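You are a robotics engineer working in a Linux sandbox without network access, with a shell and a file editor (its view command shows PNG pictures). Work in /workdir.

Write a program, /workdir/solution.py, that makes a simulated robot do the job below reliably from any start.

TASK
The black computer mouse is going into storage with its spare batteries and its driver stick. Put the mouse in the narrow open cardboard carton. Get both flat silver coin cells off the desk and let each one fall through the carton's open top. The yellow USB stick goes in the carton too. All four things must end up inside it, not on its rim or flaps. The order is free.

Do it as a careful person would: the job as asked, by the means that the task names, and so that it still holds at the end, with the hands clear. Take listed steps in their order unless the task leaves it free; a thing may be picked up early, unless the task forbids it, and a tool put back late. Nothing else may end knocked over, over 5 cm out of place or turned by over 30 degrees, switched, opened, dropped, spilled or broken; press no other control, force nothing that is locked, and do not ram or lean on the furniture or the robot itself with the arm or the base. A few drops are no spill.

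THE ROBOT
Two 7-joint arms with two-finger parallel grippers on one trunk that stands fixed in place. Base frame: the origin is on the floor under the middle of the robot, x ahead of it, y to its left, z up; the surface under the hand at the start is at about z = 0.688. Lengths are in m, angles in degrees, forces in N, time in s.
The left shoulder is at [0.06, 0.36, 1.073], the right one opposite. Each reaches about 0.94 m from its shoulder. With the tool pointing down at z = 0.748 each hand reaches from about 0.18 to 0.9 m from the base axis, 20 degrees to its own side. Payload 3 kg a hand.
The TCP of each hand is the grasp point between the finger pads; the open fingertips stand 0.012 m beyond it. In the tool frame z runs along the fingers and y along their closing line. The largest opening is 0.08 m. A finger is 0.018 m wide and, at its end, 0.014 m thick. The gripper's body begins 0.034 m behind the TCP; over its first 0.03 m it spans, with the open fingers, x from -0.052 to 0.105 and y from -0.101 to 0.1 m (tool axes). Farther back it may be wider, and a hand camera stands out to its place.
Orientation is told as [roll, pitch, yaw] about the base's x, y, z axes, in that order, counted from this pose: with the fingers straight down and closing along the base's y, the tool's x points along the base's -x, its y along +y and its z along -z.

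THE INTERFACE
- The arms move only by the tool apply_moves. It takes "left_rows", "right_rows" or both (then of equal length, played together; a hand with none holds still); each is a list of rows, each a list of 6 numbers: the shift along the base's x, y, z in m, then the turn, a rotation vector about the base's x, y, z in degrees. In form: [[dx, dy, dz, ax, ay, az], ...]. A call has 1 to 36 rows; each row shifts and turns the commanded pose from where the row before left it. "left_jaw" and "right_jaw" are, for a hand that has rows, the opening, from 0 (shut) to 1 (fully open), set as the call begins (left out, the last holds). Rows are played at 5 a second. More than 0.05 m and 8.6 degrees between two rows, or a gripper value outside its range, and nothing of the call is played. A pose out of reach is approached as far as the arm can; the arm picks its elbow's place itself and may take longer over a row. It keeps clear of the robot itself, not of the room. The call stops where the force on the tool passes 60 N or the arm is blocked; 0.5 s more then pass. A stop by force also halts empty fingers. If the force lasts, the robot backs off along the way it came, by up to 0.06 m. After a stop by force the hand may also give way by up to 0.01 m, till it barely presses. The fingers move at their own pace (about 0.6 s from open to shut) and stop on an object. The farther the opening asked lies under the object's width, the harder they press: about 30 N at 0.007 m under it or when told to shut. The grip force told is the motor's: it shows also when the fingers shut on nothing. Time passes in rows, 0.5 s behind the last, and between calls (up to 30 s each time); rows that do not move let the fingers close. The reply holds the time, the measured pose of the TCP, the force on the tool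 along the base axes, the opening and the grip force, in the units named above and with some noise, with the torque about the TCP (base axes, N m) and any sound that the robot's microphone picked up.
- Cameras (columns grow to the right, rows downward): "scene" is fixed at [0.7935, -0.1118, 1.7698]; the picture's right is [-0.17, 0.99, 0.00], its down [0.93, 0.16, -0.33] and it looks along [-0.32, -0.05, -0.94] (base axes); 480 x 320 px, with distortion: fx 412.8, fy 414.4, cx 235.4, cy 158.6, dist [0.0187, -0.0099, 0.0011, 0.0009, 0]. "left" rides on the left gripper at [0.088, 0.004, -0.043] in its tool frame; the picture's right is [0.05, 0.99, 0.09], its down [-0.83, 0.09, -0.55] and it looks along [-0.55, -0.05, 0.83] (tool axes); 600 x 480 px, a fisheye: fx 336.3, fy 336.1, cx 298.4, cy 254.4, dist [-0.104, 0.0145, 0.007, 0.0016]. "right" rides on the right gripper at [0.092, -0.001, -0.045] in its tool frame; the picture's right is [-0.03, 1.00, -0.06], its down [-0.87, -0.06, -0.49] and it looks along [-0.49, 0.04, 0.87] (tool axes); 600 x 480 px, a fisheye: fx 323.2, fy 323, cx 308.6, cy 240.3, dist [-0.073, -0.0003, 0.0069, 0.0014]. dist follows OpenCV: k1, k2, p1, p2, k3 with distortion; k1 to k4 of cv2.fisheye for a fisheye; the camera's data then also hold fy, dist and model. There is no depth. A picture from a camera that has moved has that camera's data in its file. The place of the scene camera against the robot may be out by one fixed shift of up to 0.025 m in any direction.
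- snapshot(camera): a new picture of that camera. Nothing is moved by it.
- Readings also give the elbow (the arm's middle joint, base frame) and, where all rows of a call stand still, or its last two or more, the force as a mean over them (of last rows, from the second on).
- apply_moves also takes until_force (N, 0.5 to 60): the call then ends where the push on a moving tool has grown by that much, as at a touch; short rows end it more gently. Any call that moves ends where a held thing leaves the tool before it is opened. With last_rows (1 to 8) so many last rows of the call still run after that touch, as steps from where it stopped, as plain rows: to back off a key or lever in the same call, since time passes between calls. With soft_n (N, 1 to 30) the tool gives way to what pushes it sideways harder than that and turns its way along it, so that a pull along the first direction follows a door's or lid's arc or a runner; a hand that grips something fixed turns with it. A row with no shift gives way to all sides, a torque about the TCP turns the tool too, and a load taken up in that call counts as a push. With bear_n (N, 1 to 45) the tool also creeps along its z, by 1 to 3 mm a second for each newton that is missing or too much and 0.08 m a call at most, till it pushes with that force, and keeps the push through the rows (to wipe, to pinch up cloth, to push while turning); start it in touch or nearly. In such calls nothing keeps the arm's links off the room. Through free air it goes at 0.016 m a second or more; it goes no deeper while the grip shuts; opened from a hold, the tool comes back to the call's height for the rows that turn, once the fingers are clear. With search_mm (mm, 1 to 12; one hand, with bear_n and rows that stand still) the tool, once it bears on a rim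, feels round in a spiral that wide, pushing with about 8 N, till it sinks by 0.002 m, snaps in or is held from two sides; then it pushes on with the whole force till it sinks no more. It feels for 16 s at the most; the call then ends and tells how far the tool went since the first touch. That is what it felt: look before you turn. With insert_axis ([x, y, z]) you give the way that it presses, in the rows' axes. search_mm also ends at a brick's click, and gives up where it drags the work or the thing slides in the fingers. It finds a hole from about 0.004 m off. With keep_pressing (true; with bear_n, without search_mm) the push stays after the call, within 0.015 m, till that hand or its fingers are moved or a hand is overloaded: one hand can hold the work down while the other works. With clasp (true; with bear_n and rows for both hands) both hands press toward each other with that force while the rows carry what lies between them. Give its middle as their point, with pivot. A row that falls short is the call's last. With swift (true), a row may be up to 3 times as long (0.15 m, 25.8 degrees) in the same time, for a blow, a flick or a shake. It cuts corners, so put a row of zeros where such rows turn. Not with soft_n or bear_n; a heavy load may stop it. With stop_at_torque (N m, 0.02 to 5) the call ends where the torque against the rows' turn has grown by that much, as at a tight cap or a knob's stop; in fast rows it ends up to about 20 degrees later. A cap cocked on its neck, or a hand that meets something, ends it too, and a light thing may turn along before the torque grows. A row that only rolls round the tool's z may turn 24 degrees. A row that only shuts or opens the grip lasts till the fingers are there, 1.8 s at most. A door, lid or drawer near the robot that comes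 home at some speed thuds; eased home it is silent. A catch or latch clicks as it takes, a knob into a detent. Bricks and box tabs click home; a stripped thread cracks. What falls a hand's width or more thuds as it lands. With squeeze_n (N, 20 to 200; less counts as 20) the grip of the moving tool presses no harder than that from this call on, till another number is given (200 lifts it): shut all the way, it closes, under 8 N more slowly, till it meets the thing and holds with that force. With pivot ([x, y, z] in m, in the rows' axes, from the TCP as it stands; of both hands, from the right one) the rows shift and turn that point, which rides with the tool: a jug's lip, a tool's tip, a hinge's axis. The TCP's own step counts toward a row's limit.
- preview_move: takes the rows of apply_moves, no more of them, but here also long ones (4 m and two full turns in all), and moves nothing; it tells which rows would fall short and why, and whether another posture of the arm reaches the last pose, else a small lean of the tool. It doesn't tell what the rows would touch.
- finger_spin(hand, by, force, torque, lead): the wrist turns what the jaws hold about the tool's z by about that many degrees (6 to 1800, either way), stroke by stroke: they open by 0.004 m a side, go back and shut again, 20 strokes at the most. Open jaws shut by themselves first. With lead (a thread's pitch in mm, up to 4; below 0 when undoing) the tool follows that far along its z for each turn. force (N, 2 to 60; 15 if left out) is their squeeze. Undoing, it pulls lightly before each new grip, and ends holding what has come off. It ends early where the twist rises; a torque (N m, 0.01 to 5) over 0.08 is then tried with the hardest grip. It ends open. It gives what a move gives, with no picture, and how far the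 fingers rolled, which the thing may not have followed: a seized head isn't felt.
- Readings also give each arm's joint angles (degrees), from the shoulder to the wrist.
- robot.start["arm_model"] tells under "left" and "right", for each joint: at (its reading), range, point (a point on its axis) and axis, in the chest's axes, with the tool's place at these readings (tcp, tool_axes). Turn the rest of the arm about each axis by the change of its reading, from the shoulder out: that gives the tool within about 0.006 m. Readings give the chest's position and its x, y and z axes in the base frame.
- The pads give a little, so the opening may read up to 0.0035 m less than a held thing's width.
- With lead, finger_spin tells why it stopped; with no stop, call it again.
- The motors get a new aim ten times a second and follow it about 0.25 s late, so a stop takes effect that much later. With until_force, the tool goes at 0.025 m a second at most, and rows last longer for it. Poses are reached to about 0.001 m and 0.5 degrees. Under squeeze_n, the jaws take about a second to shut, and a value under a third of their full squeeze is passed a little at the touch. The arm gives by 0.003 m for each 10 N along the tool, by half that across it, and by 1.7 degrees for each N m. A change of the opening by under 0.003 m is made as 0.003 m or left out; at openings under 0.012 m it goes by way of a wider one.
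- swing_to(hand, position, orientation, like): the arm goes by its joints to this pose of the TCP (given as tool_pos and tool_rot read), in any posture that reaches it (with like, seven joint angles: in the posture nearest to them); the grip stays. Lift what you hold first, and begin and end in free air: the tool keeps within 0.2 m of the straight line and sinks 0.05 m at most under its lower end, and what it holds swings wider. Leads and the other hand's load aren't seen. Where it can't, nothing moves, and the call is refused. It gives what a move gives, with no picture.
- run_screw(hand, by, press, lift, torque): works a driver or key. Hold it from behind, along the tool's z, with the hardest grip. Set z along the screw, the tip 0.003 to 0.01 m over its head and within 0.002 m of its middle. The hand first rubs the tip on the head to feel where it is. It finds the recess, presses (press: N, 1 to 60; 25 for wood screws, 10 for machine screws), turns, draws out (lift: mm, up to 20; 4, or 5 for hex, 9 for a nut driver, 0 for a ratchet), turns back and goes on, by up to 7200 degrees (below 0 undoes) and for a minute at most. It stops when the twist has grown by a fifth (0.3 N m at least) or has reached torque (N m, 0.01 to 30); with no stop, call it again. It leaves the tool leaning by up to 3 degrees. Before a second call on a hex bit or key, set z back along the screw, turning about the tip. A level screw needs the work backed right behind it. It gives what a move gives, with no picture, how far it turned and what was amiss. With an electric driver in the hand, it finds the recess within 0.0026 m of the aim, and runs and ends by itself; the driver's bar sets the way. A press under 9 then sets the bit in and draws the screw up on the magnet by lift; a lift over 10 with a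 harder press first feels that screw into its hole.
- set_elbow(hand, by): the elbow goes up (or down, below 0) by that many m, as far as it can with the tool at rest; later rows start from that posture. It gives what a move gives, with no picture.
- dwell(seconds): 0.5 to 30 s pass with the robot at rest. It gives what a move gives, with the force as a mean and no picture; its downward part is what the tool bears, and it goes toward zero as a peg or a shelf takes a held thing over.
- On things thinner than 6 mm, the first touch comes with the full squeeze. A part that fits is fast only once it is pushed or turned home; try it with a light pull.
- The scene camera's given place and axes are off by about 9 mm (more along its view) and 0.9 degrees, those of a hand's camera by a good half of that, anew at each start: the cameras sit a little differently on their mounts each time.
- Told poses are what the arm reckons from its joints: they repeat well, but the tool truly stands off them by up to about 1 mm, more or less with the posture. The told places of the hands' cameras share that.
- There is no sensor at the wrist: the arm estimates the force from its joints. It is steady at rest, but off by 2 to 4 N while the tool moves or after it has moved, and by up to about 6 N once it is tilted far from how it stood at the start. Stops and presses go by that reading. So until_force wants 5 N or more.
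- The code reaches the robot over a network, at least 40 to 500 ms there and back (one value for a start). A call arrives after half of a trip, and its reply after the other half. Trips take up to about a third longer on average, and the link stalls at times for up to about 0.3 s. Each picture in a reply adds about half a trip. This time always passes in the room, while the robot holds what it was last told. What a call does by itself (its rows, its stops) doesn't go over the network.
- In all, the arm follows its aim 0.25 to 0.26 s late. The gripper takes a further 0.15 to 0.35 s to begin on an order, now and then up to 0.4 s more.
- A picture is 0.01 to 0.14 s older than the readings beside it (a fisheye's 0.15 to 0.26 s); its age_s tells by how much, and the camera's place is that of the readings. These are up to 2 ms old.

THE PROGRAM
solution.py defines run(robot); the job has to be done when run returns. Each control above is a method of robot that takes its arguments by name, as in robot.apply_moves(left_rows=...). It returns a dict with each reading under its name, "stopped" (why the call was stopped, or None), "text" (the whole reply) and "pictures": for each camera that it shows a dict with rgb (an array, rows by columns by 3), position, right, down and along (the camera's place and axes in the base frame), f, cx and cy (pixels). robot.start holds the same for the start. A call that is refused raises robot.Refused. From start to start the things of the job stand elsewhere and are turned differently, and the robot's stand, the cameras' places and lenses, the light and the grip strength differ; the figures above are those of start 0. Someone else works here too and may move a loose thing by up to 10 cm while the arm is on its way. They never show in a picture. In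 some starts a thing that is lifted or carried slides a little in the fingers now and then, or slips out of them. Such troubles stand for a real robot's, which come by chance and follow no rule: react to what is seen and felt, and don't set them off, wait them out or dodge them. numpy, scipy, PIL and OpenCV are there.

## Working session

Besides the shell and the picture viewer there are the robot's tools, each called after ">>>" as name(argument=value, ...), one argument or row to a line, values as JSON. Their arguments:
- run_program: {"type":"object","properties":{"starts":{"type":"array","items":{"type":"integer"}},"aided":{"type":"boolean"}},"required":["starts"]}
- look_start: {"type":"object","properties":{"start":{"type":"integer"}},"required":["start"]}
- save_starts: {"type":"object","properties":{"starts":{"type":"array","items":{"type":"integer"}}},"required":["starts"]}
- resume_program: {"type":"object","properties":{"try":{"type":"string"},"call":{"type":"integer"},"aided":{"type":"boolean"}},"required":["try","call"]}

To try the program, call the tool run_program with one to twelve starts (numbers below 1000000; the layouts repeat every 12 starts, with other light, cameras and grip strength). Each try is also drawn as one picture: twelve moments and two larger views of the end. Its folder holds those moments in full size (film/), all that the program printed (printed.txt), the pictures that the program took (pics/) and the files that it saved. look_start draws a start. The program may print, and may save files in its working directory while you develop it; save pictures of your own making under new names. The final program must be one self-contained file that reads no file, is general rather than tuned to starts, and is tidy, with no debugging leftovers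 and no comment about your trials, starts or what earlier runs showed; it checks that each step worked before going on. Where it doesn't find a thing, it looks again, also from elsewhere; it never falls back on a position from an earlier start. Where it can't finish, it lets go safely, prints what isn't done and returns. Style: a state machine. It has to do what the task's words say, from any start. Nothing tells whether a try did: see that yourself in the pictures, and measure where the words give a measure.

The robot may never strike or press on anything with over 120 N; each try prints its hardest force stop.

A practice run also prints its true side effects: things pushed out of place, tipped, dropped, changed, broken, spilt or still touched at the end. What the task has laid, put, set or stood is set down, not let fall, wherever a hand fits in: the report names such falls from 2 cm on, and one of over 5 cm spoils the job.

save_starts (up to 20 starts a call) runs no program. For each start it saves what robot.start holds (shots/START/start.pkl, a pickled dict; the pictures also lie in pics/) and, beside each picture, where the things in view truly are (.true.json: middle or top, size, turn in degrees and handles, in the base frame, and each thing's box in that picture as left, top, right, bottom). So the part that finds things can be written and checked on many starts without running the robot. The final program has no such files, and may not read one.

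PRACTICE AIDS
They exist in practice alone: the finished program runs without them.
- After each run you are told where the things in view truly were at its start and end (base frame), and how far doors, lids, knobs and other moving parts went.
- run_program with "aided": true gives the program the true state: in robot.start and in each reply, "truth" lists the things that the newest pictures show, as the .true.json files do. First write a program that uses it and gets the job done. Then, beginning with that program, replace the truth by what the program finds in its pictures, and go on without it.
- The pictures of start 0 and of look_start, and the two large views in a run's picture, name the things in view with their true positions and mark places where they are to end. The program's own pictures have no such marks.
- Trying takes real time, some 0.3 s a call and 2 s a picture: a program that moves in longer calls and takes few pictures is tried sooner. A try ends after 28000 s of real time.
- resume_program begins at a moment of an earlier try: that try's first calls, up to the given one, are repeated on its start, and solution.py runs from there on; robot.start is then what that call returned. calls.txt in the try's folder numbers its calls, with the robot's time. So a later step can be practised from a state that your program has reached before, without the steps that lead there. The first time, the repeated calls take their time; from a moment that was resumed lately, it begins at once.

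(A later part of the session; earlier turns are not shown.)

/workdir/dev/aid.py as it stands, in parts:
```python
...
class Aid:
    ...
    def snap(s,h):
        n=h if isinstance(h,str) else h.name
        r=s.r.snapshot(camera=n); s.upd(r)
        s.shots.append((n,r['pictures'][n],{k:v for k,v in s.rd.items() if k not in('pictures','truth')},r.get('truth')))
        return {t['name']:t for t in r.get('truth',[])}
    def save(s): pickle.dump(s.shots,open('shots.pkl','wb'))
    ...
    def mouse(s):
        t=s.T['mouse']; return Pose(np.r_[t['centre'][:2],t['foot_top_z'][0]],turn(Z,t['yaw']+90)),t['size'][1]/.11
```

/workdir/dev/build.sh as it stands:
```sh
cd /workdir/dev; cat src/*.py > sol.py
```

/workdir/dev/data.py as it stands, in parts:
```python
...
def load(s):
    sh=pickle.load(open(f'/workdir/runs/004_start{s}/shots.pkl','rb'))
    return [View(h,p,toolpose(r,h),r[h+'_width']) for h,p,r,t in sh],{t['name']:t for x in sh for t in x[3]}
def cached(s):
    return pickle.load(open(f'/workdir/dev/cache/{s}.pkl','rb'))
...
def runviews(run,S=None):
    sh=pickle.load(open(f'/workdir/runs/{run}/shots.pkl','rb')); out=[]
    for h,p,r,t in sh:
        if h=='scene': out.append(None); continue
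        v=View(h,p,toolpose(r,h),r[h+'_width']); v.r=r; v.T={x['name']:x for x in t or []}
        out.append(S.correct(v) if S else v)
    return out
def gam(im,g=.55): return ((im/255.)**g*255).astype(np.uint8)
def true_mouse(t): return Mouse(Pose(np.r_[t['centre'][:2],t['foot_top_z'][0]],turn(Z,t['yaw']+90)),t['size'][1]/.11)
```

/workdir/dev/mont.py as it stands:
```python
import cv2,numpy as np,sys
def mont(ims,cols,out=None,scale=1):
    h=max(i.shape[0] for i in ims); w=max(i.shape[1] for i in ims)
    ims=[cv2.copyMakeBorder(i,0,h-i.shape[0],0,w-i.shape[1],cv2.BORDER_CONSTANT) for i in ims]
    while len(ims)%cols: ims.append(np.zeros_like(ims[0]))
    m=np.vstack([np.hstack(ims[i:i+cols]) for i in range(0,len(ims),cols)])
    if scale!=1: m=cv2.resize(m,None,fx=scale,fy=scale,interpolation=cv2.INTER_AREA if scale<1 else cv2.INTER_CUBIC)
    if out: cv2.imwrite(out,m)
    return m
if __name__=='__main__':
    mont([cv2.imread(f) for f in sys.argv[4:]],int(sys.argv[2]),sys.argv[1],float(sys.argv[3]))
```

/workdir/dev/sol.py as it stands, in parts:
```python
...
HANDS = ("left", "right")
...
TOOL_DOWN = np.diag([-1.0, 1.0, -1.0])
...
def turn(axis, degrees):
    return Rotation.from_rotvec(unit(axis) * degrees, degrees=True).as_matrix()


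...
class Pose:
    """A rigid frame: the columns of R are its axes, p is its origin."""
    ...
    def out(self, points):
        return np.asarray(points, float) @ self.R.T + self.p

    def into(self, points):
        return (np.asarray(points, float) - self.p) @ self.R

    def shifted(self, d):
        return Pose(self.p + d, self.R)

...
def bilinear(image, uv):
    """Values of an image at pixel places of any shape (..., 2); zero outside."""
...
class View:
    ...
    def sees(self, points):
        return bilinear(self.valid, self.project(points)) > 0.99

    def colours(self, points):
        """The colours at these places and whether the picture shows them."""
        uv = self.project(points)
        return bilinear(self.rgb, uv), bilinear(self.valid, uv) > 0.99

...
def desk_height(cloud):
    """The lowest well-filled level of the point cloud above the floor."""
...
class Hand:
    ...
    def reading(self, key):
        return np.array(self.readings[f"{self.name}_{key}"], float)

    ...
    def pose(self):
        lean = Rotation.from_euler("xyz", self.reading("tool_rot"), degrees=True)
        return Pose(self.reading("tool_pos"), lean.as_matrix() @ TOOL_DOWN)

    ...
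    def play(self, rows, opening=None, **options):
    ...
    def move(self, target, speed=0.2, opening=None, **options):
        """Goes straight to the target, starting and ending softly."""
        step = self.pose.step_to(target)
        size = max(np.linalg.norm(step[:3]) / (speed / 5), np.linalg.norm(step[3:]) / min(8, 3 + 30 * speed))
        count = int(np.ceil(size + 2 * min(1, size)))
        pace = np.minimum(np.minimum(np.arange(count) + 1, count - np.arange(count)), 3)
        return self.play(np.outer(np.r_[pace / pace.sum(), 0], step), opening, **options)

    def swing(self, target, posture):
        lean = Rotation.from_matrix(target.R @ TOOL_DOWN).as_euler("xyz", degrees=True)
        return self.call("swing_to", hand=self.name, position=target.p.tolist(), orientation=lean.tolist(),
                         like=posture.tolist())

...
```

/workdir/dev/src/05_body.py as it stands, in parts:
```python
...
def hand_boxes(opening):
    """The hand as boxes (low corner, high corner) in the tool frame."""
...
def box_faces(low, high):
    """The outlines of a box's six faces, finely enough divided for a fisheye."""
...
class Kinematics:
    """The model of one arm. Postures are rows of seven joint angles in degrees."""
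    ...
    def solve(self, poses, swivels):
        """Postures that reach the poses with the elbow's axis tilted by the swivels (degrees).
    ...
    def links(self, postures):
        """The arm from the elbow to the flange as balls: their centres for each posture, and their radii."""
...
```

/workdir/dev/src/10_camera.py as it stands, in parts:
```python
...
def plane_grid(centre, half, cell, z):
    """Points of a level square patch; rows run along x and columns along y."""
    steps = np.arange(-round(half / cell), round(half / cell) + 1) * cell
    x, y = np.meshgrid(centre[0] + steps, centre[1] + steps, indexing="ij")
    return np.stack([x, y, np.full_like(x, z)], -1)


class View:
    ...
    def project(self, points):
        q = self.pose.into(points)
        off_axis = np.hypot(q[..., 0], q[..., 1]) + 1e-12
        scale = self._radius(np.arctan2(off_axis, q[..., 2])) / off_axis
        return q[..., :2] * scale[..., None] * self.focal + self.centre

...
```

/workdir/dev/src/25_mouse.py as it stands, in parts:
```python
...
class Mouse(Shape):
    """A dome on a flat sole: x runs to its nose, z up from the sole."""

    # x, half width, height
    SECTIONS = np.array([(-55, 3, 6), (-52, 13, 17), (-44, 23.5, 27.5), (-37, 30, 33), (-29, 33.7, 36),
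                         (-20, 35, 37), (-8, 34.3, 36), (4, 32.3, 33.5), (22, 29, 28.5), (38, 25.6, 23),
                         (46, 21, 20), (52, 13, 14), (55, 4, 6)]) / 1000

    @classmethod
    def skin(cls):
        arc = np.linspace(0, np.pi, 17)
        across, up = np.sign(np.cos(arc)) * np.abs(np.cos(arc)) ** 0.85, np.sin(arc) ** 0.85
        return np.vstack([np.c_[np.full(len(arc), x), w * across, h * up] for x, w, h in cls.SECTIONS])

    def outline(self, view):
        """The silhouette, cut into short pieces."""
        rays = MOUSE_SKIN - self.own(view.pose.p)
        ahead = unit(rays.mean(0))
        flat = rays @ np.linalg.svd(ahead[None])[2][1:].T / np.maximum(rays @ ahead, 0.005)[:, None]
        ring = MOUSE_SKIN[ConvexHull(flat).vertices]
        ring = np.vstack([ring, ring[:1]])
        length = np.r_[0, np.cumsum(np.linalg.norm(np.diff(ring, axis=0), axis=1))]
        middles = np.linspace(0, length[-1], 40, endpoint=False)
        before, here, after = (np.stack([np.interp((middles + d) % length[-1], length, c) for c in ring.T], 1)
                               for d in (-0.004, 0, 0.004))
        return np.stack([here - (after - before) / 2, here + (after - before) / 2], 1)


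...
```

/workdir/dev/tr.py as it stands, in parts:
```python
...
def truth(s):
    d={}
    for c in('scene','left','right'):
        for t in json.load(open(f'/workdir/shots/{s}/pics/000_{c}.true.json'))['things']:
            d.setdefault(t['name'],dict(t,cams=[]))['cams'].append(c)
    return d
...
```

View /workdir/dev/a.png

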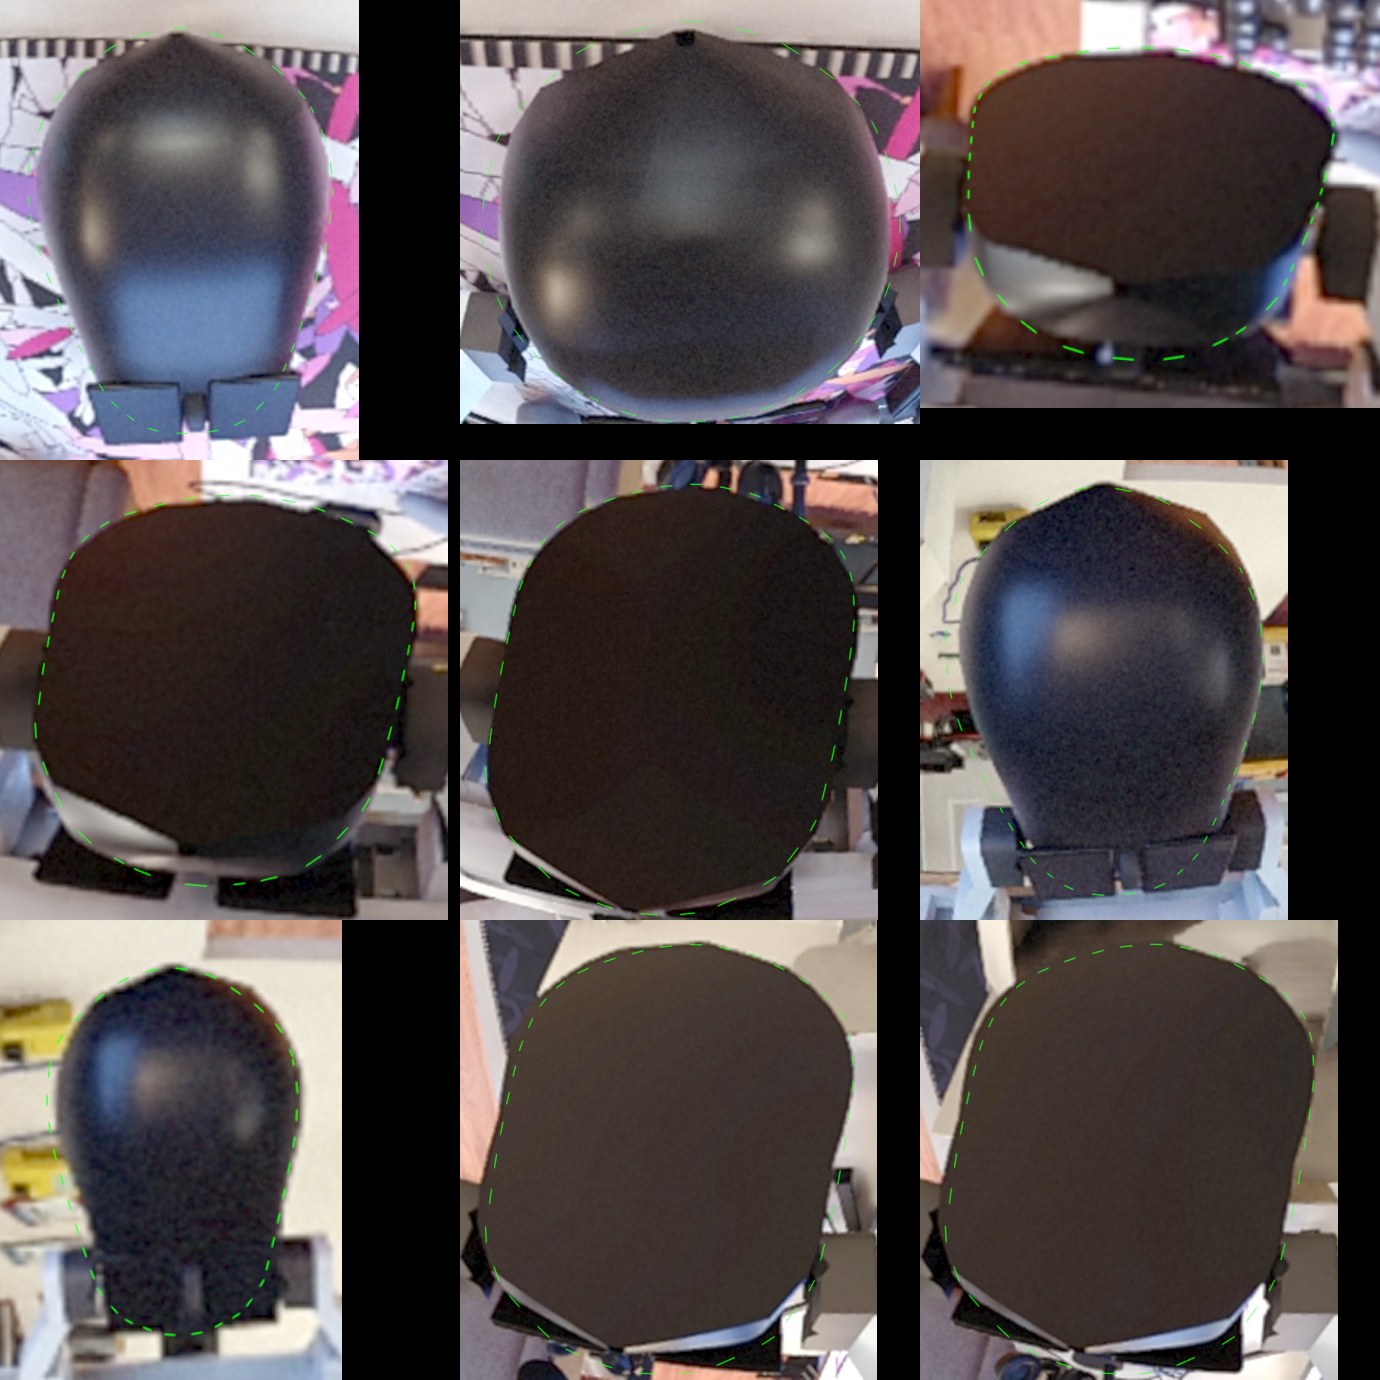

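```bash
cd /workdir/dev && python3 - <<'E'
s=open('src/25_mouse.py').read()
a=s.index('    SECTIONS'); b=s.index('    def outline')
s=s[:a]+'''    SECTIONS = np.array([(-55, 1.5, 5), (-47, 20, 21), (-42, 26, 28), (-37, 30, 32), (-29, 33.7, 35.5),
                         (-20, 35, 37), (-8, 34.3, 36), (4, 32.3, 33.5), (22, 29, 28), (38, 25.6, 22),
                         (46, 21, 18), (55, 1.5, 4)]) / 1000
    BUTTONS = np.array([(x, y, z) for x, z in ((18, 29), (34, 24), (50, 19), (50, 16)) for y in (-25.5, 0, 25.5)]) / 1000

    @classmethod
    def skin(cls):
        arc = np.linspace(0, np.pi, 17)
        rings = [np.c_[np.full(len(arc), x), w * np.cos(arc), h * np.sin(arc)] for x, w, h in cls.SECTIONS]
        return np.vstack(rings + [cls.BUTTONS])

'''+s[b:]
open('src/25_mouse.py','w').write(s)
s=open('src/10_camera.py').read()
s=s.rstrip('\n')+'''


def raised_points(views, centre, half, desk, tallest):
    """Plane-sweep stereo: places above the desk where at least four views agree on an edge."""
    cell, coarse, window = 0.002, 8, (7, 7)
    greys = [np.dstack([np.sqrt(cv2.GaussianBlur(v.rgb.mean(2, dtype=np.float32), (0, 0), 0.8) + 10), v.valid])
             for v in views]
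    found = []
    for z in np.arange(desk - 0.004, desk + tallest, 0.005):
        grid = plane_grid(centre, half, cell * coarse, z)
        total = squares = count = 0
        for view, grey in zip(views, greys):
            if view.pose.p[2] < z + 0.05:
                continue
            uv = cv2.resize(view.project(grid).astype(np.float32), None, fx=coarse, fy=coarse)
            value, seen = cv2.split(cv2.remap(grey, uv, None, cv2.INTER_LINEAR))
            seen = (cv2.blur(seen, window) > 0.99).astype(np.float32)
            value -= cv2.blur(value, window)
            value *= seen / np.sqrt(cv2.blur(value ** 2, window) + 0.2 ** 2)
            total, squares, count = total + value, squares + value ** 2, count + seen
        if np.max(count) >= 4:
            agreement = cv2.blur(total ** 2 - squares, window) / np.maximum(count * (count - 1), 12)
            found.append((z, agreement[::2, ::2]))
    return found, grid[0,0,:2]-3.5*cell


'''
open('src/10_camera.py','w').write(s)
E
sh build.sh; cat > t.py <<'E'
from data import *
ims=[]
for s in (0,7,11):
    S,V,T=cached(s); z=desk_height(S.cloud)
    for h,c in (('right',T['mouse']['centre']),('left',T['usb stick']['centre'])):
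        t0=time.time(); f,o=raised_points([v for v in V if v.hand==h],np.array(c)+[.08,0,0],.36,z,.5); 
        zs=np.array([a for a,b in f])-z; A=np.array([b for a,b in f]); print(time.time()-t0,A.shape)
        ok=(A>0.6)&(A>=ndimage.maximum_filter1d(A,9,axis=0))
        H=np.where(ok,zs[:,None,None],-1).max(0)
        im=cv2.applyColorMap((np.clip(H/.45,0,1)**.5*255).astype(np.uint8),cv2.COLORMAP_TURBO); im[H<-.5]=255
        ims.append(im[::-1,::-1])
mont(ims,2,'a.png',2.4)
E
python3 t.py
```

```text
1.3207964897155762 (91, 180, 180)
1.1442902088165283 (97, 180, 180)
1.2473292350769043 (83, 180, 180)
1.8286261558532715 (96, 180, 180)
1.8295068740844727 (101, 180, 180)
1.1940703392028809 (93, 180, 180)
```

View /workdir/dev/a.png

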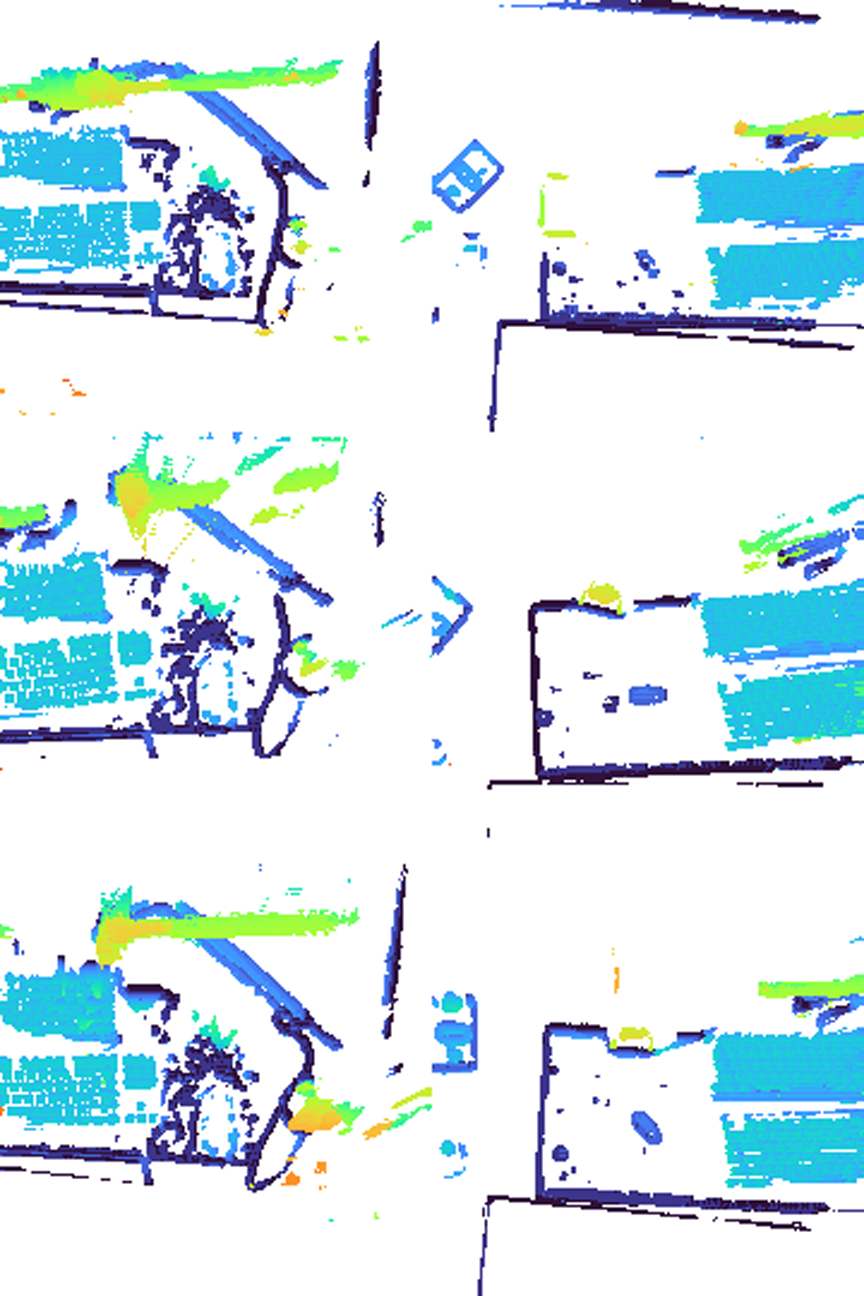

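```bash
cd /workdir/dev && cat > t.py <<'E'
from data import *
ims=[]
for s in range(12):
    S,V,T=cached(s); z=desk_height(S.cloud); c=np.array(T['mouse']['centre']); m=true_mouse(T['mouse'])
    W=[v for v in V if v.hand=='right']
    zs=np.arange(.05,.36,.006)
    G=np.array([plane_grid(c+[0,-.06,0],.17,.005,z+h) for h in zs])
    free=np.zeros(G.shape[:3],int); n=free.copy()
    for v in W:
        b=cv2.medianBlur(v.rgb.max(2),5); white=np.percentile(b[v.valid>0],90)
        uv=v.project(G); ok=bilinear(v.valid,uv)>.99
        free+=ok&(bilinear(b,uv)>.3*white); n+=ok
    occ=(free==0)&(n>=2)
    H=np.where(occ,zs[:,None,None],-1).max(0)
    im=cv2.applyColorMap((np.clip(H/.36,0,1)*255).astype(np.uint8),cv2.COLORMAP_TURBO); im[H<-.5]=255
    k=4; im=cv2.resize(im,None,fx=k,fy=k,interpolation=cv2.INTER_NEAREST)
    tool=m.pose@Pose([.01,0,.015],TOOL_DOWN)
    for lo,hi in hand_boxes(.08)[7:]:
        for fa in box_faces(lo,hi): cv2.polylines(im,[np.round(((tool.out(fa)-G[0,0,0])[:,1::-1]/.005+.5)*k).astype(np.int32)],True,(0,0,0),1)
    side=np.where(occ.any(1),0,255).astype(np.uint8); side=cv2.cvtColor(cv2.resize(side,None,fx=2,fy=2,interpolation=cv2.INTER_NEAREST),cv2.COLOR_GRAY2BGR)
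    ims.append(mont([im[::-1,::-1].copy(),side[::-1,::-1].copy()],2)[:,:420])
    if 'microphone' in T: print(s,np.round(np.array(T['microphone']['centre'])-m.pose.p,3),end=' ')
mont(ims,3,'a.png',1)
E
python3 t.py
```

```text
0 [-0.075 -0.114  0.168] 1 [-0.084 -0.115  0.177] 2 [-0.066 -0.141  0.194] 3 [-0.065 -0.14   0.191] 4 [-0.077 -0.138  0.195] 5 [-0.056 -0.131  0.177] 6 [-0.077 -0.156  0.196] 7 [-0.076 -0.132  0.188] 8 [-0.085 -0.124  0.187] 9 [-0.065 -0.119  0.168] 10 [-0.061 -0.126  0.174] 11 [-0.088 -0.124  0.188] 
```

View /workdir/dev/a.png

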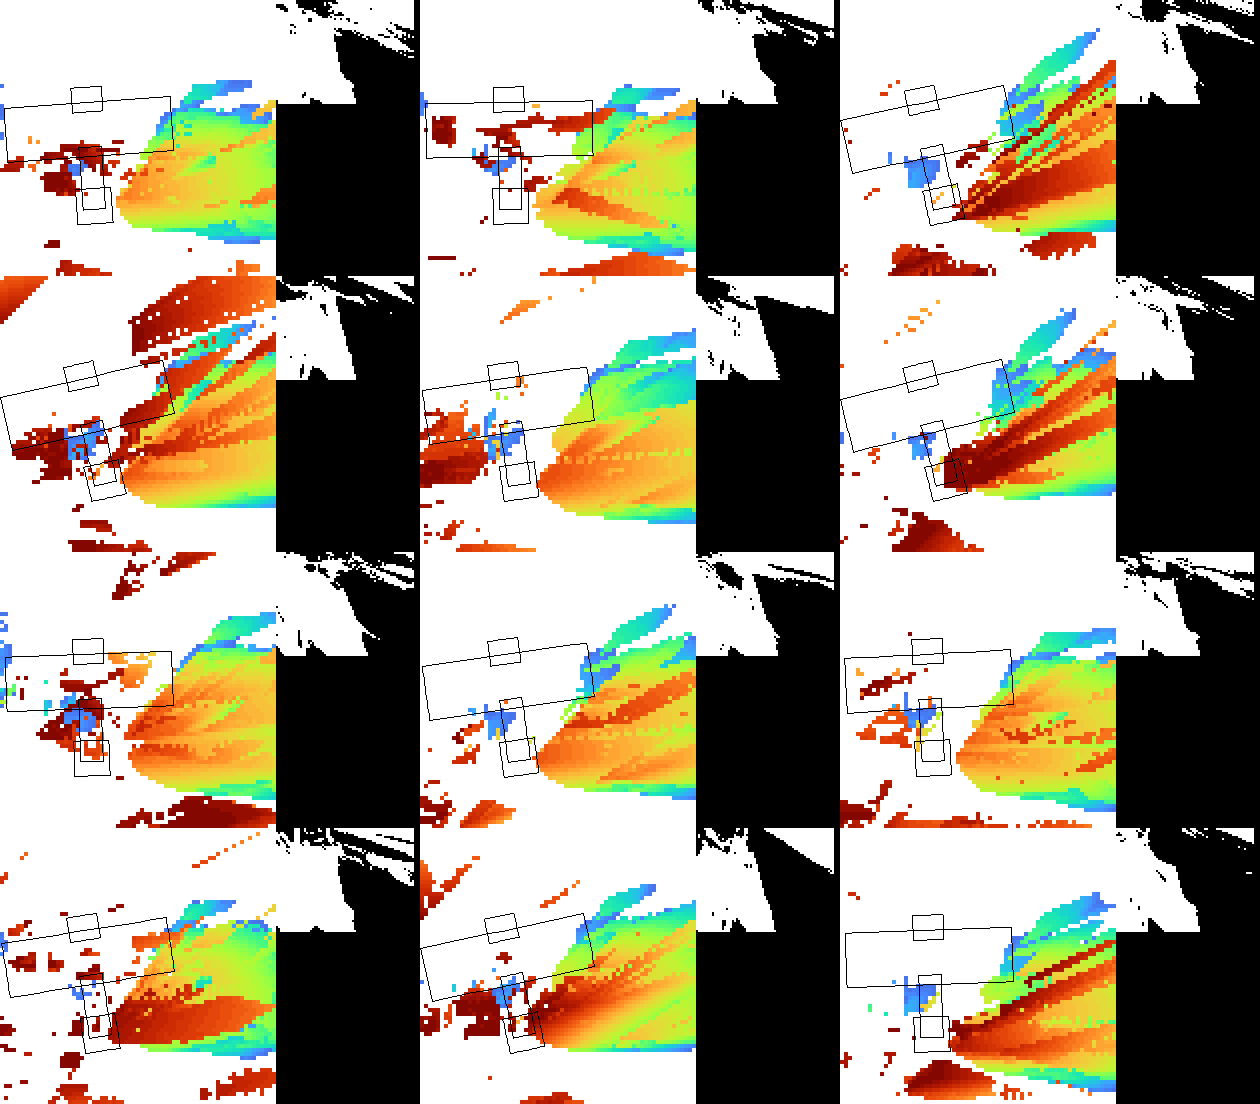

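```bash
cd /workdir/dev && cat > e2.py <<'E'
def run(robot):
    A=Aid(robot); L,R=A.L,A.R
    try:
        A.snap('scene'); A.snap(L)
        z0=A.T['usb stick']['foot_top_z'][0]
        A.swing(R,Pose([.42,-.45,z0+.48],TOOL_DOWN)); A.snap(R)
        M,s=A.mouse()
        for d,rpy in (((0.02,-.1,.42),(0,25,0)),((-.04,-.17,.42),(0,25,0)),((-.2,-.08,.40),(0,-10,0))):
            A.swing(R,Pose(M.p+d,Rotation.from_euler('xyz',rpy,degrees=True).as_matrix()@TOOL_DOWN)); R.play(np.zeros((1,6))); A.snap(R)
        p=np.array([.62,.10,z0]) if z0>.785 else np.array([.715,.04,z0])
        A.swing(L,Pose(p+.3*Z,TOOL_DOWN))
        print('cam',L.pose.into(robot.snapshot(camera='left')['pictures']['left']['position']))
        for lean in (0,12,22,28,34,42,52):
            Rr=turn(Y,-lean)@TOOL_DOWN
            low=max(.016,.118*np.sin(np.radians(lean))-.036*np.cos(np.radians(lean)))
            L.move(Pose(p+(low+.02)*Z,Rr),opening=.03); L.move(Pose(p+(low+.005)*Z,Rr))
            L.play([[0,0,-.0012,0,0,0]]*30,until_force=5)
            print(lean,round(L.pose.p[2]-z0,4),L.reading('tool_rot'),L.reading('wrist_force'),L.reading('moment'))
            L.move(L.pose.shifted(.03*Z))
        L.move(Pose(p+.3*Z,TOOL_DOWN))
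    finally: A.save()
E
cat sol.py aid.py e2.py > ../solution.py
```

```text
(no output)
```

>>> run_program(
  starts=[4,7],
  aided=true,
)

```text
start 4: the program ran to its end; ended at 80 s after 44 calls; force stops 0; side effects: none; picture: runs/006_start4/film.png
truly, at the start (base frame, m): mouse middle [0.564, -0.567, 0.816], turned -82.0 degrees; open game pad carton middle [0.78, 0.244, 0.906], turned 67.0 degrees; old coin cell middle [0.567, 0.17, 0.796], turned -98.0 degrees; coin cell middle [0.502, 0.194, 0.796], turned 144.0 degrees; usb stick middle [0.589, 0.028, 0.799], turned -171.0 degrees; front keyboard r key middle [0.589, -0.191, 0.823], slid to -0.0 (shut 0.0, open 0.004); front keyboard e key middle [0.586, -0.171, 0.823], slid to -0.0 (shut 0.0, open 0.004); front keyboard f key middle [0.569, -0.199, 0.823], slid to -0.0 (shut 0.0, open 0.004); front keyboard t key middle [0.592, -0.212, 0.823], slid to -0.0 (shut 0.0, open 0.004); front keyboard d key middle [0.567, -0.179, 0.823], slid to -0.0 (shut 0.0, open 0.004); front keyboard four key middle [0.608, -0.178, 0.824], slid to -0.0 (shut 0.0, open 0.004); front keyboard five key middle [0.611, -0.199, 0.824], slid to -0.0 (shut 0.0, open 0.004); front keyboard g key middle [0.572, -0.22, 0.823], slid to -0.0 (shut 0.0, open 0.004); front keyboard c key middle [0.548, -0.192, 0.823], slid to -0.0 (shut 0.0, open 0.004); front keyboard three key middle [0.605, -0.158, 0.824], slid to -0.0 (shut 0.0, open 0.004); front keyboard v key middle [0.55, -0.212, 0.823], slid to -0.0 (shut 0.0, open 0.004)
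truly, at the end (base frame, m): mouse middle [0.564, -0.567, 0.816], turned -82.0 degrees; open game pad carton middle [0.78, 0.244, 0.906], turned 67.0 degrees; old coin cell middle [0.567, 0.17, 0.796], turned -98.0 degrees; coin cell middle [0.502, 0.193, 0.796], turned 144.0 degrees; usb stick middle [0.589, 0.028, 0.799], turned -171.0 degrees; microphone gain knob middle [0.488, -0.711, 1.04], turned to 0.0 degrees (shut 0.0, open 240.0); microphone middle [0.487, -0.705, 0.99], turned to -0.0 degrees (shut -20.0, open 30.0); microphone light button middle [0.453, -0.749, 0.987], slid to -0.0 (shut 0.0, open 0.002); microphone mute button middle [0.457, -0.765, 0.99], slid to -0.0 (shut 0.0, open 0.002); rear keyboard left control key middle [0.677, -0.066, 0.823], slid to -0.0 (shut 0.0, open 0.004); rear keyboard left shift key middle [0.698, -0.074, 0.823], slid to -0.0 (shut 0.0, open 0.004); front keyboard escape key middle [0.617, -0.094, 0.824], slid to -0.0 (shut 0.0, open 0.004); rear keyboard caps lock key middle [0.718, -0.067, 0.823], slid to -0.0 (shut 0.0, open 0.004); front keyboard backtick key middle [0.597, -0.097, 0.824], slid to -0.0 (shut 0.0, open 0.004); rear keyboard tab key middle [0.738, -0.062, 0.823], slid to -0.0 (shut 0.0, open 0.004); rear keyboard system key middle [0.68, -0.092, 0.823], slid to -0.0 (shut 0.0, open 0.004)
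truly, parts that move: front keyboard r key slides from 0 (shut) to 4 (open) mm: -0 at the start, -0 to -0 on the way, -0 at the end; front keyboard e key slides from 0 (shut) to 4 (open) mm: -0 at the start, -0 to -0 on the way, -0 at the end; front keyboard f key slides from 0 (shut) to 4 (open) mm: -0 at the start, -0 to -0 on the way, -0 at the end; front keyboard t key slides from 0 (shut) to 4 (open) mm: -0 at the start, -0 to -0 on the way, -0 at the end; front keyboard d key slides from 0 (shut) to 4 (open) mm: -0 at the start, -0 to -0 on the way, -0 at the end; front keyboard four key slides from 0 (shut) to 4 (open) mm: -0 at the start, -0 to -0 on the way, -0 at the end; front keyboard five key slides from 0 (shut) to 4 (open) mm: -0 at the start, -0 to -0 on the way, -0 at the end; front keyboard g key slides from 0 (shut) to 4 (open) mm: -0 at the start, -0 to -0 on the way, -0 at the end
swing room 54 dq [ 1.  0. -0. -0. -0.  0.  0.] t 2.7 [-0.5 -0.2 -0.2 -0.1 -0.2  0. ] w 0.0801 F [ 0.4 -0.1  0.8]  
swing room 45 dq [ 1.  0. -2. -0.  1. -0. -1.] t 5.6 [-1.2 -0.3 -0.4 -0.3  0.3 -0.1] w 0.0801 F [0.5 0.8 0.6]  
swing room 55 dq [ 3.  0. -5.  0.  2. -0. -1.] t 9.3 [-0.5 -0.1 -0.1 -0.2  0.3 -0.1] w 0.0801 F [0.1 0.2 0.9]  
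swing room 42 dq [ 2. -0. -2. -0. -1. -0.  1.] t 13.8 [-0.  -0.2 -0.2  0.   0.   0. ] w 0.0801 F [ 0.1 -1.8  0. ]  
swing room 73 dq [-2.  0.  2. -0. -0.  0.  0.] t 16.3 [ 0.1  0.4 -0.2  0.  -0.2 -0.1] w 0.0801 F [-0.6 -0.9  2. ]  
cam [ 0.0928 -0.0062 -0.0473]
0 0.0119 [ 0.1 -0.2 -0.3] [-1.9 -1.5  3.6] [ 0.12 -0.16  0.05]
12 0.0137 [  0.2 -11.8  -0.3] [-1.1 -1.   1.8] [0.06 0.03 0.15]
22 0.0145 [ -0.1 -22.2   0. ] [-2.1 -1.5  2.6] [ 0.32 -0.01  0.31]
28 0.0148 [  0.1 -27.8   0.2] [-1.9 -0.6  2.4] [-0.08  0.35  0.12]
34 0.0149 [  0.  -34.   -0.1] [-1.2 -1.2  3.3] [0.13 0.31 0.34]
42 0.0271 [  0.4 -42.   -0.2] [-1.5 -1.3  3.9] [0.25 0.32 0.12]
52 0.0435 [ -0.1 -51.3   0.1] [-2.  -1.   2.9] [-0.08  0.39  0.26]

start 7: the program crashed; ended at 2 s after 5 calls; force stops 0; side effects: none; picture: runs/006_start7/film.png
truly, at the start (base frame, m): mouse middle [0.599, -0.653, 0.797], turned -82.0 degrees; open game pad carton middle [0.867, -0.008, 0.883], turned -14.0 degrees; old coin cell middle [0.608, 0.098, 0.778], turned -44.0 degrees; coin cell middle [0.632, -0.012, 0.778], turned 10.0 degrees; usb stick middle [0.646, -0.072, 0.781], turned 2.0 degrees; front keyboard left alt key middle [0.566, -0.262, 0.804], slid to -0.0 (shut 0.0, open 0.004); front keyboard space key middle [0.575, -0.335, 0.805], slid to -0.0 (shut 0.0, open 0.004); front keyboard system key middle [0.563, -0.237, 0.804], slid to -0.0 (shut 0.0, open 0.004); front keyboard c key middle [0.589, -0.291, 0.804], slid to -0.0 (shut 0.0, open 0.004); front keyboard x key middle [0.587, -0.271, 0.804], slid to -0.0 (shut 0.0, open 0.004); front keyboard v key middle [0.592, -0.311, 0.804], slid to -0.0 (shut 0.0, open 0.004); front keyboard z key middle [0.584, -0.252, 0.804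], slid to -0.0 (shut 0.0, open 0.004); front keyboard b key middle [0.594, -0.33, 0.804], slid to -0.0 (shut 0.0, open 0.004); front keyboard left control key middle [0.559, -0.213, 0.804], slid to -0.0 (shut 0.0, open 0.004); front keyboard n key middle [0.596, -0.35, 0.804], slid to -0.0 (shut 0.0, open 0.004); front keyboard left shift key middle [0.58, -0.22, 0.804], slid to -0.0 (shut 0.0, open 0.004)
truly, at the end (base frame, m): mouse middle [0.599, -0.653, 0.797], turned -82.0 degrees; open game pad carton middle [0.867, -0.008, 0.883], turned -14.0 degrees; old coin cell middle [0.608, 0.098, 0.778], turned -44.0 degrees; coin cell middle [0.632, -0.012, 0.778], turned 10.0 degrees; usb stick middle [0.646, -0.072, 0.781], turned 2.0 degrees; microphone gain knob middle [0.524, -0.79, 1.013], turned to 0.0 degrees (shut 0.0, open 240.0)
truly, parts that move: front keyboard left alt key slides from 0 (shut) to 4 (open) mm: -0 at the start, -0 to -0 on the way, -0 at the end; front keyboard space key slides from 0 (shut) to 4 (open) mm: -0 at the start, -0 to -0 on the way, -0 at the end; front keyboard system key slides from 0 (shut) to 4 (open) mm: -0 at the start, -0 to -0 on the way, -0 at the end; front keyboard c key slides from 0 (shut) to 4 (open) mm: -0 at the start, -0 to -0 on the way, -0 at the end; front keyboard x key slides from 0 (shut) to 4 (open) mm: -0 at the start, -0 to -0 on the way, -0 at the end; front keyboard v key slides from 0 (shut) to 4 (open) mm: -0 at the start, -0 to -0 on the way, -0 at the end; front keyboard z key slides from 0 (shut) to 4 (open) mm: -0 at the start, -0 to -0 on the way, -0 at the end; front keyboard b key slides from 0 (shut) to 4 (open) mm: -0 at the start, -0 to -0 on the way, -0 at the end
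swing room 51 dq [ 1. -0. -1.  0. -0. -0.  0.] t 1.6 [ 0.5  0.5  0.1 -0.2  0.1  0.1] w 0.08 F [-0.6  0.8  0.9]  
Traceback (most recent call last):
  File "solution.py", line 790, in run
    A.swing(R,Pose(M.p+d,Rotation.from_euler('xyz',rpy,degrees=True).as_matrix()@TOOL_DOWN)); R.play(np.zeros((1,6))); A.snap(R)
    ~~~~~~~^^^^^^^^^^^^^^^^^^^^^^^^^^^^^^^^^^^^^^^^^^^^^^^^^^^^^^^^^^^^^^^^^^^^^^^^^^^^^^^^^
  File "solution.py", line 774, in swing
    q,room=h.arm.solve([pose],[sw]); h.swing(pose,q[0]); s.say(h,'swing room %.0f dq %s'%(room[0],np.round(h.posture-q[0])),pose)
                                     ~~~~~~~^^^^^^^^^^^
  File "solution.py", line 747, in swing
    return self.call("swing_to", hand=self.name, position=target.p.tolist(), orientation=lean.tolist(),
           ~~~~~~~~~^^^^^^^^^^^^^^^^^^^^^^^^^^^^^^^^^^^^^^^^^^^^^^^^^^^^^^^^^^^^^^^^^^^^^^^^^^^^^^^^^^^
  File "solution.py", line 724, in call
    raise Setback(f"{control} was refused: {refusal}") from None
<run_path>.Setback: swing_to was refused: it found no way there; nothing moved
```

```bash
cd /workdir/dev
cat > t.py <<'E'
from data import *
for s in range(12):
    S,V,T=cached(s); v=V[0]; print(s,v.hand,v.tool.into(v.told.p),v.tool.into(v.pose.p), round(np.degrees(np.arccos(v.pose.R[:,2]@v.tool.R[:,2]))))
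S,V,T=cached(4); W=runviews('006_start4',S)
z=desk_height(S.cloud); c=np.array(T['mouse']['centre']); m=true_mouse(T['mouse'])
ims=[gam(v.rgb[:,:,::-1],.7) for v in W[3:6]]
W=[v for v in V if v.hand=='right']+W[2:6]
zs=np.arange(.05,.36,.005)
G=np.array([plane_grid(c+[0,-.06,0],.17,.005,z+h) for h in zs])
free=np.zeros(G.shape[:3],int); n=free.copy()
for v in W:
    b=cv2.medianBlur(v.rgb.max(2),5); white=np.percentile(b[v.valid>0],90)
    uv=v.project(G); ok=bilinear(v.valid,uv)>.99
    free+=ok&(bilinear(b,uv)>.3*white); n+=ok
occ=(free==0)&(n>=2)
H=np.where(occ,zs[:,None,None],-1).max(0)
im=cv2.applyColorMap((np.clip(H/.36,0,1)*255).astype(np.uint8),cv2.COLORMAP_TURBO); im[H<-.5]=255
k=7; im=cv2.resize(im,None,fx=k,fy=k,interpolation=cv2.INTER_NEAREST)
tool=m.pose@Pose([.01,0,.015],TOOL_DOWN)
for lo,hi in hand_boxes(.08)[6:]:
    for fa in box_faces(lo,hi): cv2.polylines(im,[np.round(((tool.out(fa)-G[0,0,0])[:,1::-1]/.005+.5)*k).astype(np.int32)],True,(0,0,0),1)
mont(ims+[im],2,'a.png')
E
python3 t.py
```

```text
0 left [ 0.0867  0.0034 -0.0429] [ 0.0879  0.012  -0.0416] 34
1 left [ 0.0881 -0.0056 -0.0468] [ 0.0861 -0.0068 -0.043 ] 35
2 left [ 0.0903  0.0012 -0.0468] [ 0.0953  0.0014 -0.0555] 32
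3 left [ 0.0928 -0.0021 -0.0472] [ 0.0979 -0.0014 -0.0457] 31
4 left [ 0.0931 -0.0066 -0.0475] [ 0.0937 -0.0069 -0.0465] 39
5 left [ 0.0846 -0.0065 -0.0424] [ 0.0898 -0.0046 -0.0457] 36
6 left [ 0.0879 -0.0043 -0.0464] [ 0.0924 -0.0008 -0.044 ] 35
7 left [ 0.0879 -0.0042 -0.0475] [ 0.0824 -0.003  -0.0497] 34
8 left [ 0.0915 -0.0029 -0.0477] [ 0.0896  0.0016 -0.042 ] 34
9 left [ 0.0861 -0.0028 -0.0431] [ 0.0823  0.0001 -0.0468] 31
10 left [ 0.09    0.0061 -0.0459] [ 0.0884  0.0093 -0.0429] 31
11 left [ 0.0834 -0.0001 -0.0458] [ 0.0892  0.0044 -0.0497] 36
```

View /workdir/dev/a.png

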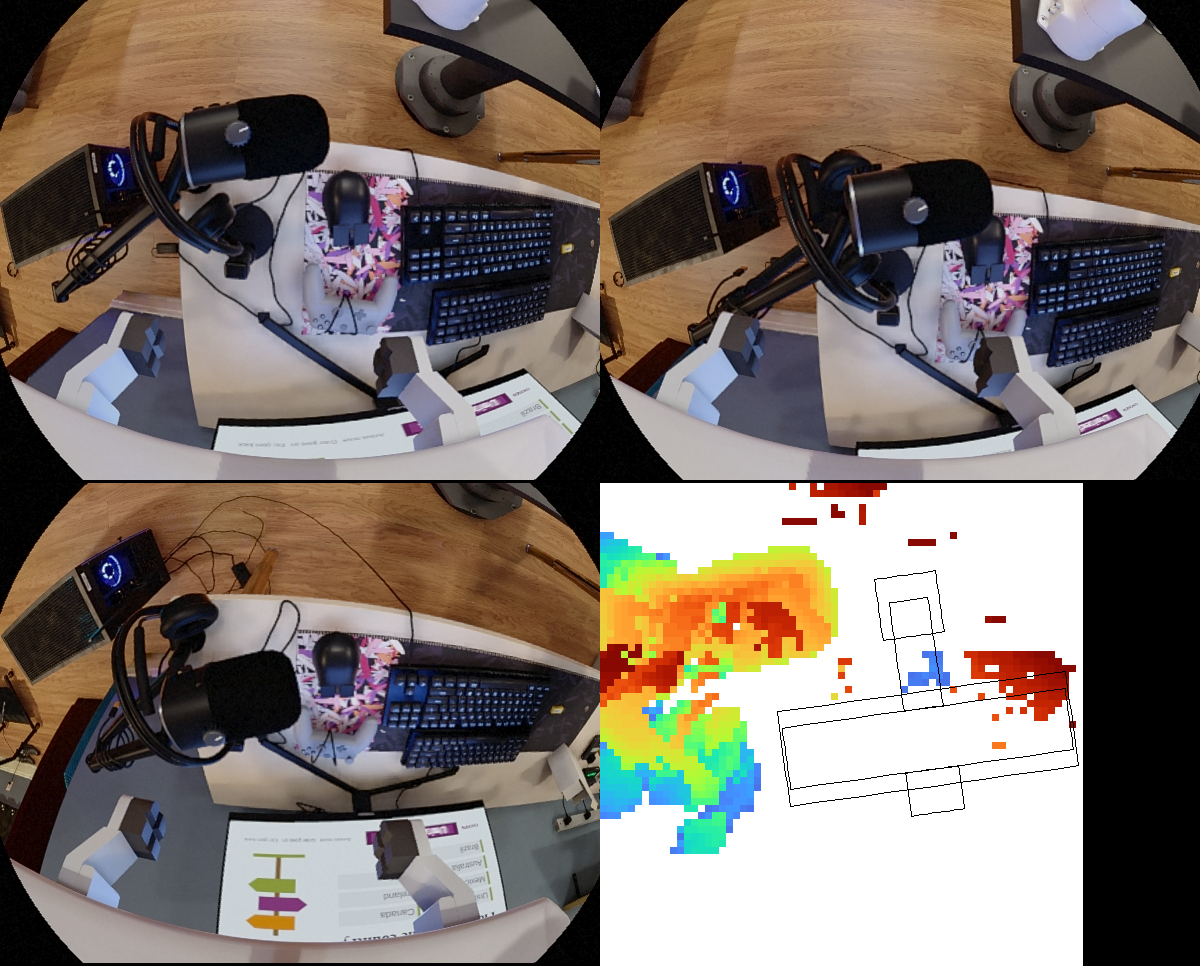

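```bash
cd /workdir/dev && cat >> data.py <<'E'
def kin(s):
    st=pickle.load(open(f'/workdir/shots/{s}/start.pkl','rb'))
    return {h:Kinematics(st['arm_model'][h],Pose(st['chest position'],np.transpose(st['chest axes']))) for h in HANDS}
E
cat > t.py <<'E'
from data import *
TT=[cached(s)[2] for s in range(12)]; pickle.dump(TT,open('cache/truth.pkl','wb'))
for s in range(12):
    T=TT[s]; K=kin(s)['right']; m=true_mouse(T['mouse']); k=m.scale
    c=np.array(T['microphone']['centre']); ax=np.cross(Z,T['microphone']['axis'])
    line=c+np.linspace(-.1,.045,15)[:,None]*k*ax
    out=[]
    for lean in (0,15):
        G=m.pose@Pose([.01*k,0,.015],turn(Y,lean)@TOOL_DOWN); sw=[0,-25,-40,-55]
        q,room=K.solve([G]*4,sw); C,r=K.links(q)
        d=(np.linalg.norm(C[:,:,None]-line,axis=3).min(2)-r-.036*k)
        out.append(' '.join('%4.0f%s'%(a*1e3,'!' if b<3 else ' ') for a,b in zip(d.min(1),room)))
    print(s,' | '.join(out),np.round(q[2]))
E
python3 t.py
```

```text
0  -22    24    24    24  |   -5    18    34    44  [ 33.  59. -49. 118.  55.  49. -57.]
1  -28    27    27    27  |  -12    15    33    45  [ 32.  54. -53. 123.  52.  49. -58.]
2  -64   -27   -11    -2  |  -21   -20   -12    -4  [ 42.  57. -50.  93.  41.  68. -34.]
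3  -62    -6     9    16  |  -15   -13     1    12  [ 68.  47. -61. 128.  50.  56. -42.]
4  -39    18    34    36  |  -22     3    21    34  [ 33.  51. -56. 113.  41.  58. -54.]
5  -22    18    27    27  |  -10     7    19    29  [ 20.  65. -45.  87.  40.  61. -50.]
6  -59    23    36    41  |  -20     1    19    31  [ 80.  42. -73. 147.  55.  54. -42.]
7  -25    21    32    32  |  -16     8    24    36  [ 16.  58. -50.  96.  38.  61. -55.]
8  -37    27    30    30  |  -19     6    24    37  [ 32.  52. -55. 120.  47.  53. -56.]
9  -24    23    23    23  |   -4    15    30    40  [ 41.  58. -50. 120.  55.  50. -55.]
10  -32    18    26    26  |  -10     4    17    28  [ 37.  59. -48. 106.  47.  55. -48.]
11  -37    13    28    32  |  -19     1    16    28  [ 21.  56. -51. 103.  41.  60. -50.]
```

```bash
cd /workdir/dev && cat > t.py <<'E'
from data import *
ims=[]
for s in range(12):
    S,V,T=cached(s); z=desk_height(S.cloud)
    print(s,round(z/.691,3),[T[k]['size'] for k in ('coin cell','old coin cell','usb stick','mouse','open game pad carton')],[T[k]['tilt'] for k in ('coin cell','old coin cell','usb stick')])
    for k in ('coin cell','old coin cell','usb stick'):
        c=np.array(T[k]['centre']); W=[v for v in V if v.sees(c)]; W.sort(key=lambda v:np.linalg.norm(v.pose.p-c))
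        for v in (W[0],W[len(W)//2]):
            g=plane_grid([0,0],.04,.00068,0); g=g@turn(Z,T[k]['yaw']).T+np.r_[c[:2],T[k]['foot_top_z'][1]]
            ims.append(v.colours(g)[0][:,:,::-1])
mont(ims,12,'a.png')
E
python3 t.py
```

```text
0 1.0 [[0.019, 0.019, 0.003], [0.019, 0.019, 0.003], [0.017, 0.007, 0.049], [0.071, 0.11, 0.037], [0.139, 0.078, 0.193]] [0, 0, 90]
1 1.052 [[0.02, 0.02, 0.003], [0.02, 0.02, 0.003], [0.018, 0.008, 0.052], [0.075, 0.115, 0.039], [0.146, 0.082, 0.203]] [0, 0, 90]
2 1.153 [[0.021, 0.021, 0.003], [0.021, 0.021, 0.003], [0.019, 0.009, 0.057], [0.082, 0.126, 0.042], [0.161, 0.09, 0.222]] [0, 0, 90]
3 1.135 [[0.021, 0.021, 0.003], [0.021, 0.021, 0.003], [0.019, 0.008, 0.056], [0.081, 0.124, 0.042], [0.158, 0.089, 0.219]] [0, 0, 90]
4 1.151 [[0.022, 0.022, 0.003], [0.022, 0.022, 0.003], [0.019, 0.009, 0.057], [0.083, 0.127, 0.043], [0.162, 0.091, 0.224]] [0, 0, 90]
5 1.052 [[0.02, 0.02, 0.003], [0.02, 0.02, 0.003], [0.018, 0.008, 0.052], [0.075, 0.115, 0.039], [0.146, 0.082, 0.203]] [0, 0, 90]
6 1.154 [[0.022, 0.022, 0.003], [0.022, 0.022, 0.003], [0.019, 0.009, 0.057], [0.083, 0.127, 0.043], [0.162, 0.091, 0.224]] [0, 0, 90]
7 1.124 [[0.021, 0.021, 0.003], [0.021, 0.021, 0.003], [0.019, 0.008, 0.055], [0.08, 0.123, 0.041], [0.156, 0.088, 0.216]] [0, 0, 90]
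8 1.097 [[0.021, 0.021, 0.003], [0.021, 0.021, 0.003], [0.019, 0.008, 0.055], [0.079, 0.122, 0.041], [0.155, 0.087, 0.215]] [0, 0, 90]
9 1.016 [[0.019, 0.019, 0.003], [0.019, 0.019, 0.003], [0.017, 0.007, 0.049], [0.071, 0.11, 0.037], [0.139, 0.078, 0.193]] [0, 0, 90]
10 1.041 [[0.019, 0.019, 0.003], [0.019, 0.019, 0.003], [0.017, 0.008, 0.051], [0.074, 0.113, 0.038], [0.144, 0.081, 0.2]] [0, 0, 90]
11 1.114 [[0.021, 0.021, 0.003], [0.021, 0.021, 0.003], [0.019, 0.008, 0.055], [0.079, 0.122, 0.041], [0.155, 0.087, 0.215]] [0, 0, 90]
```

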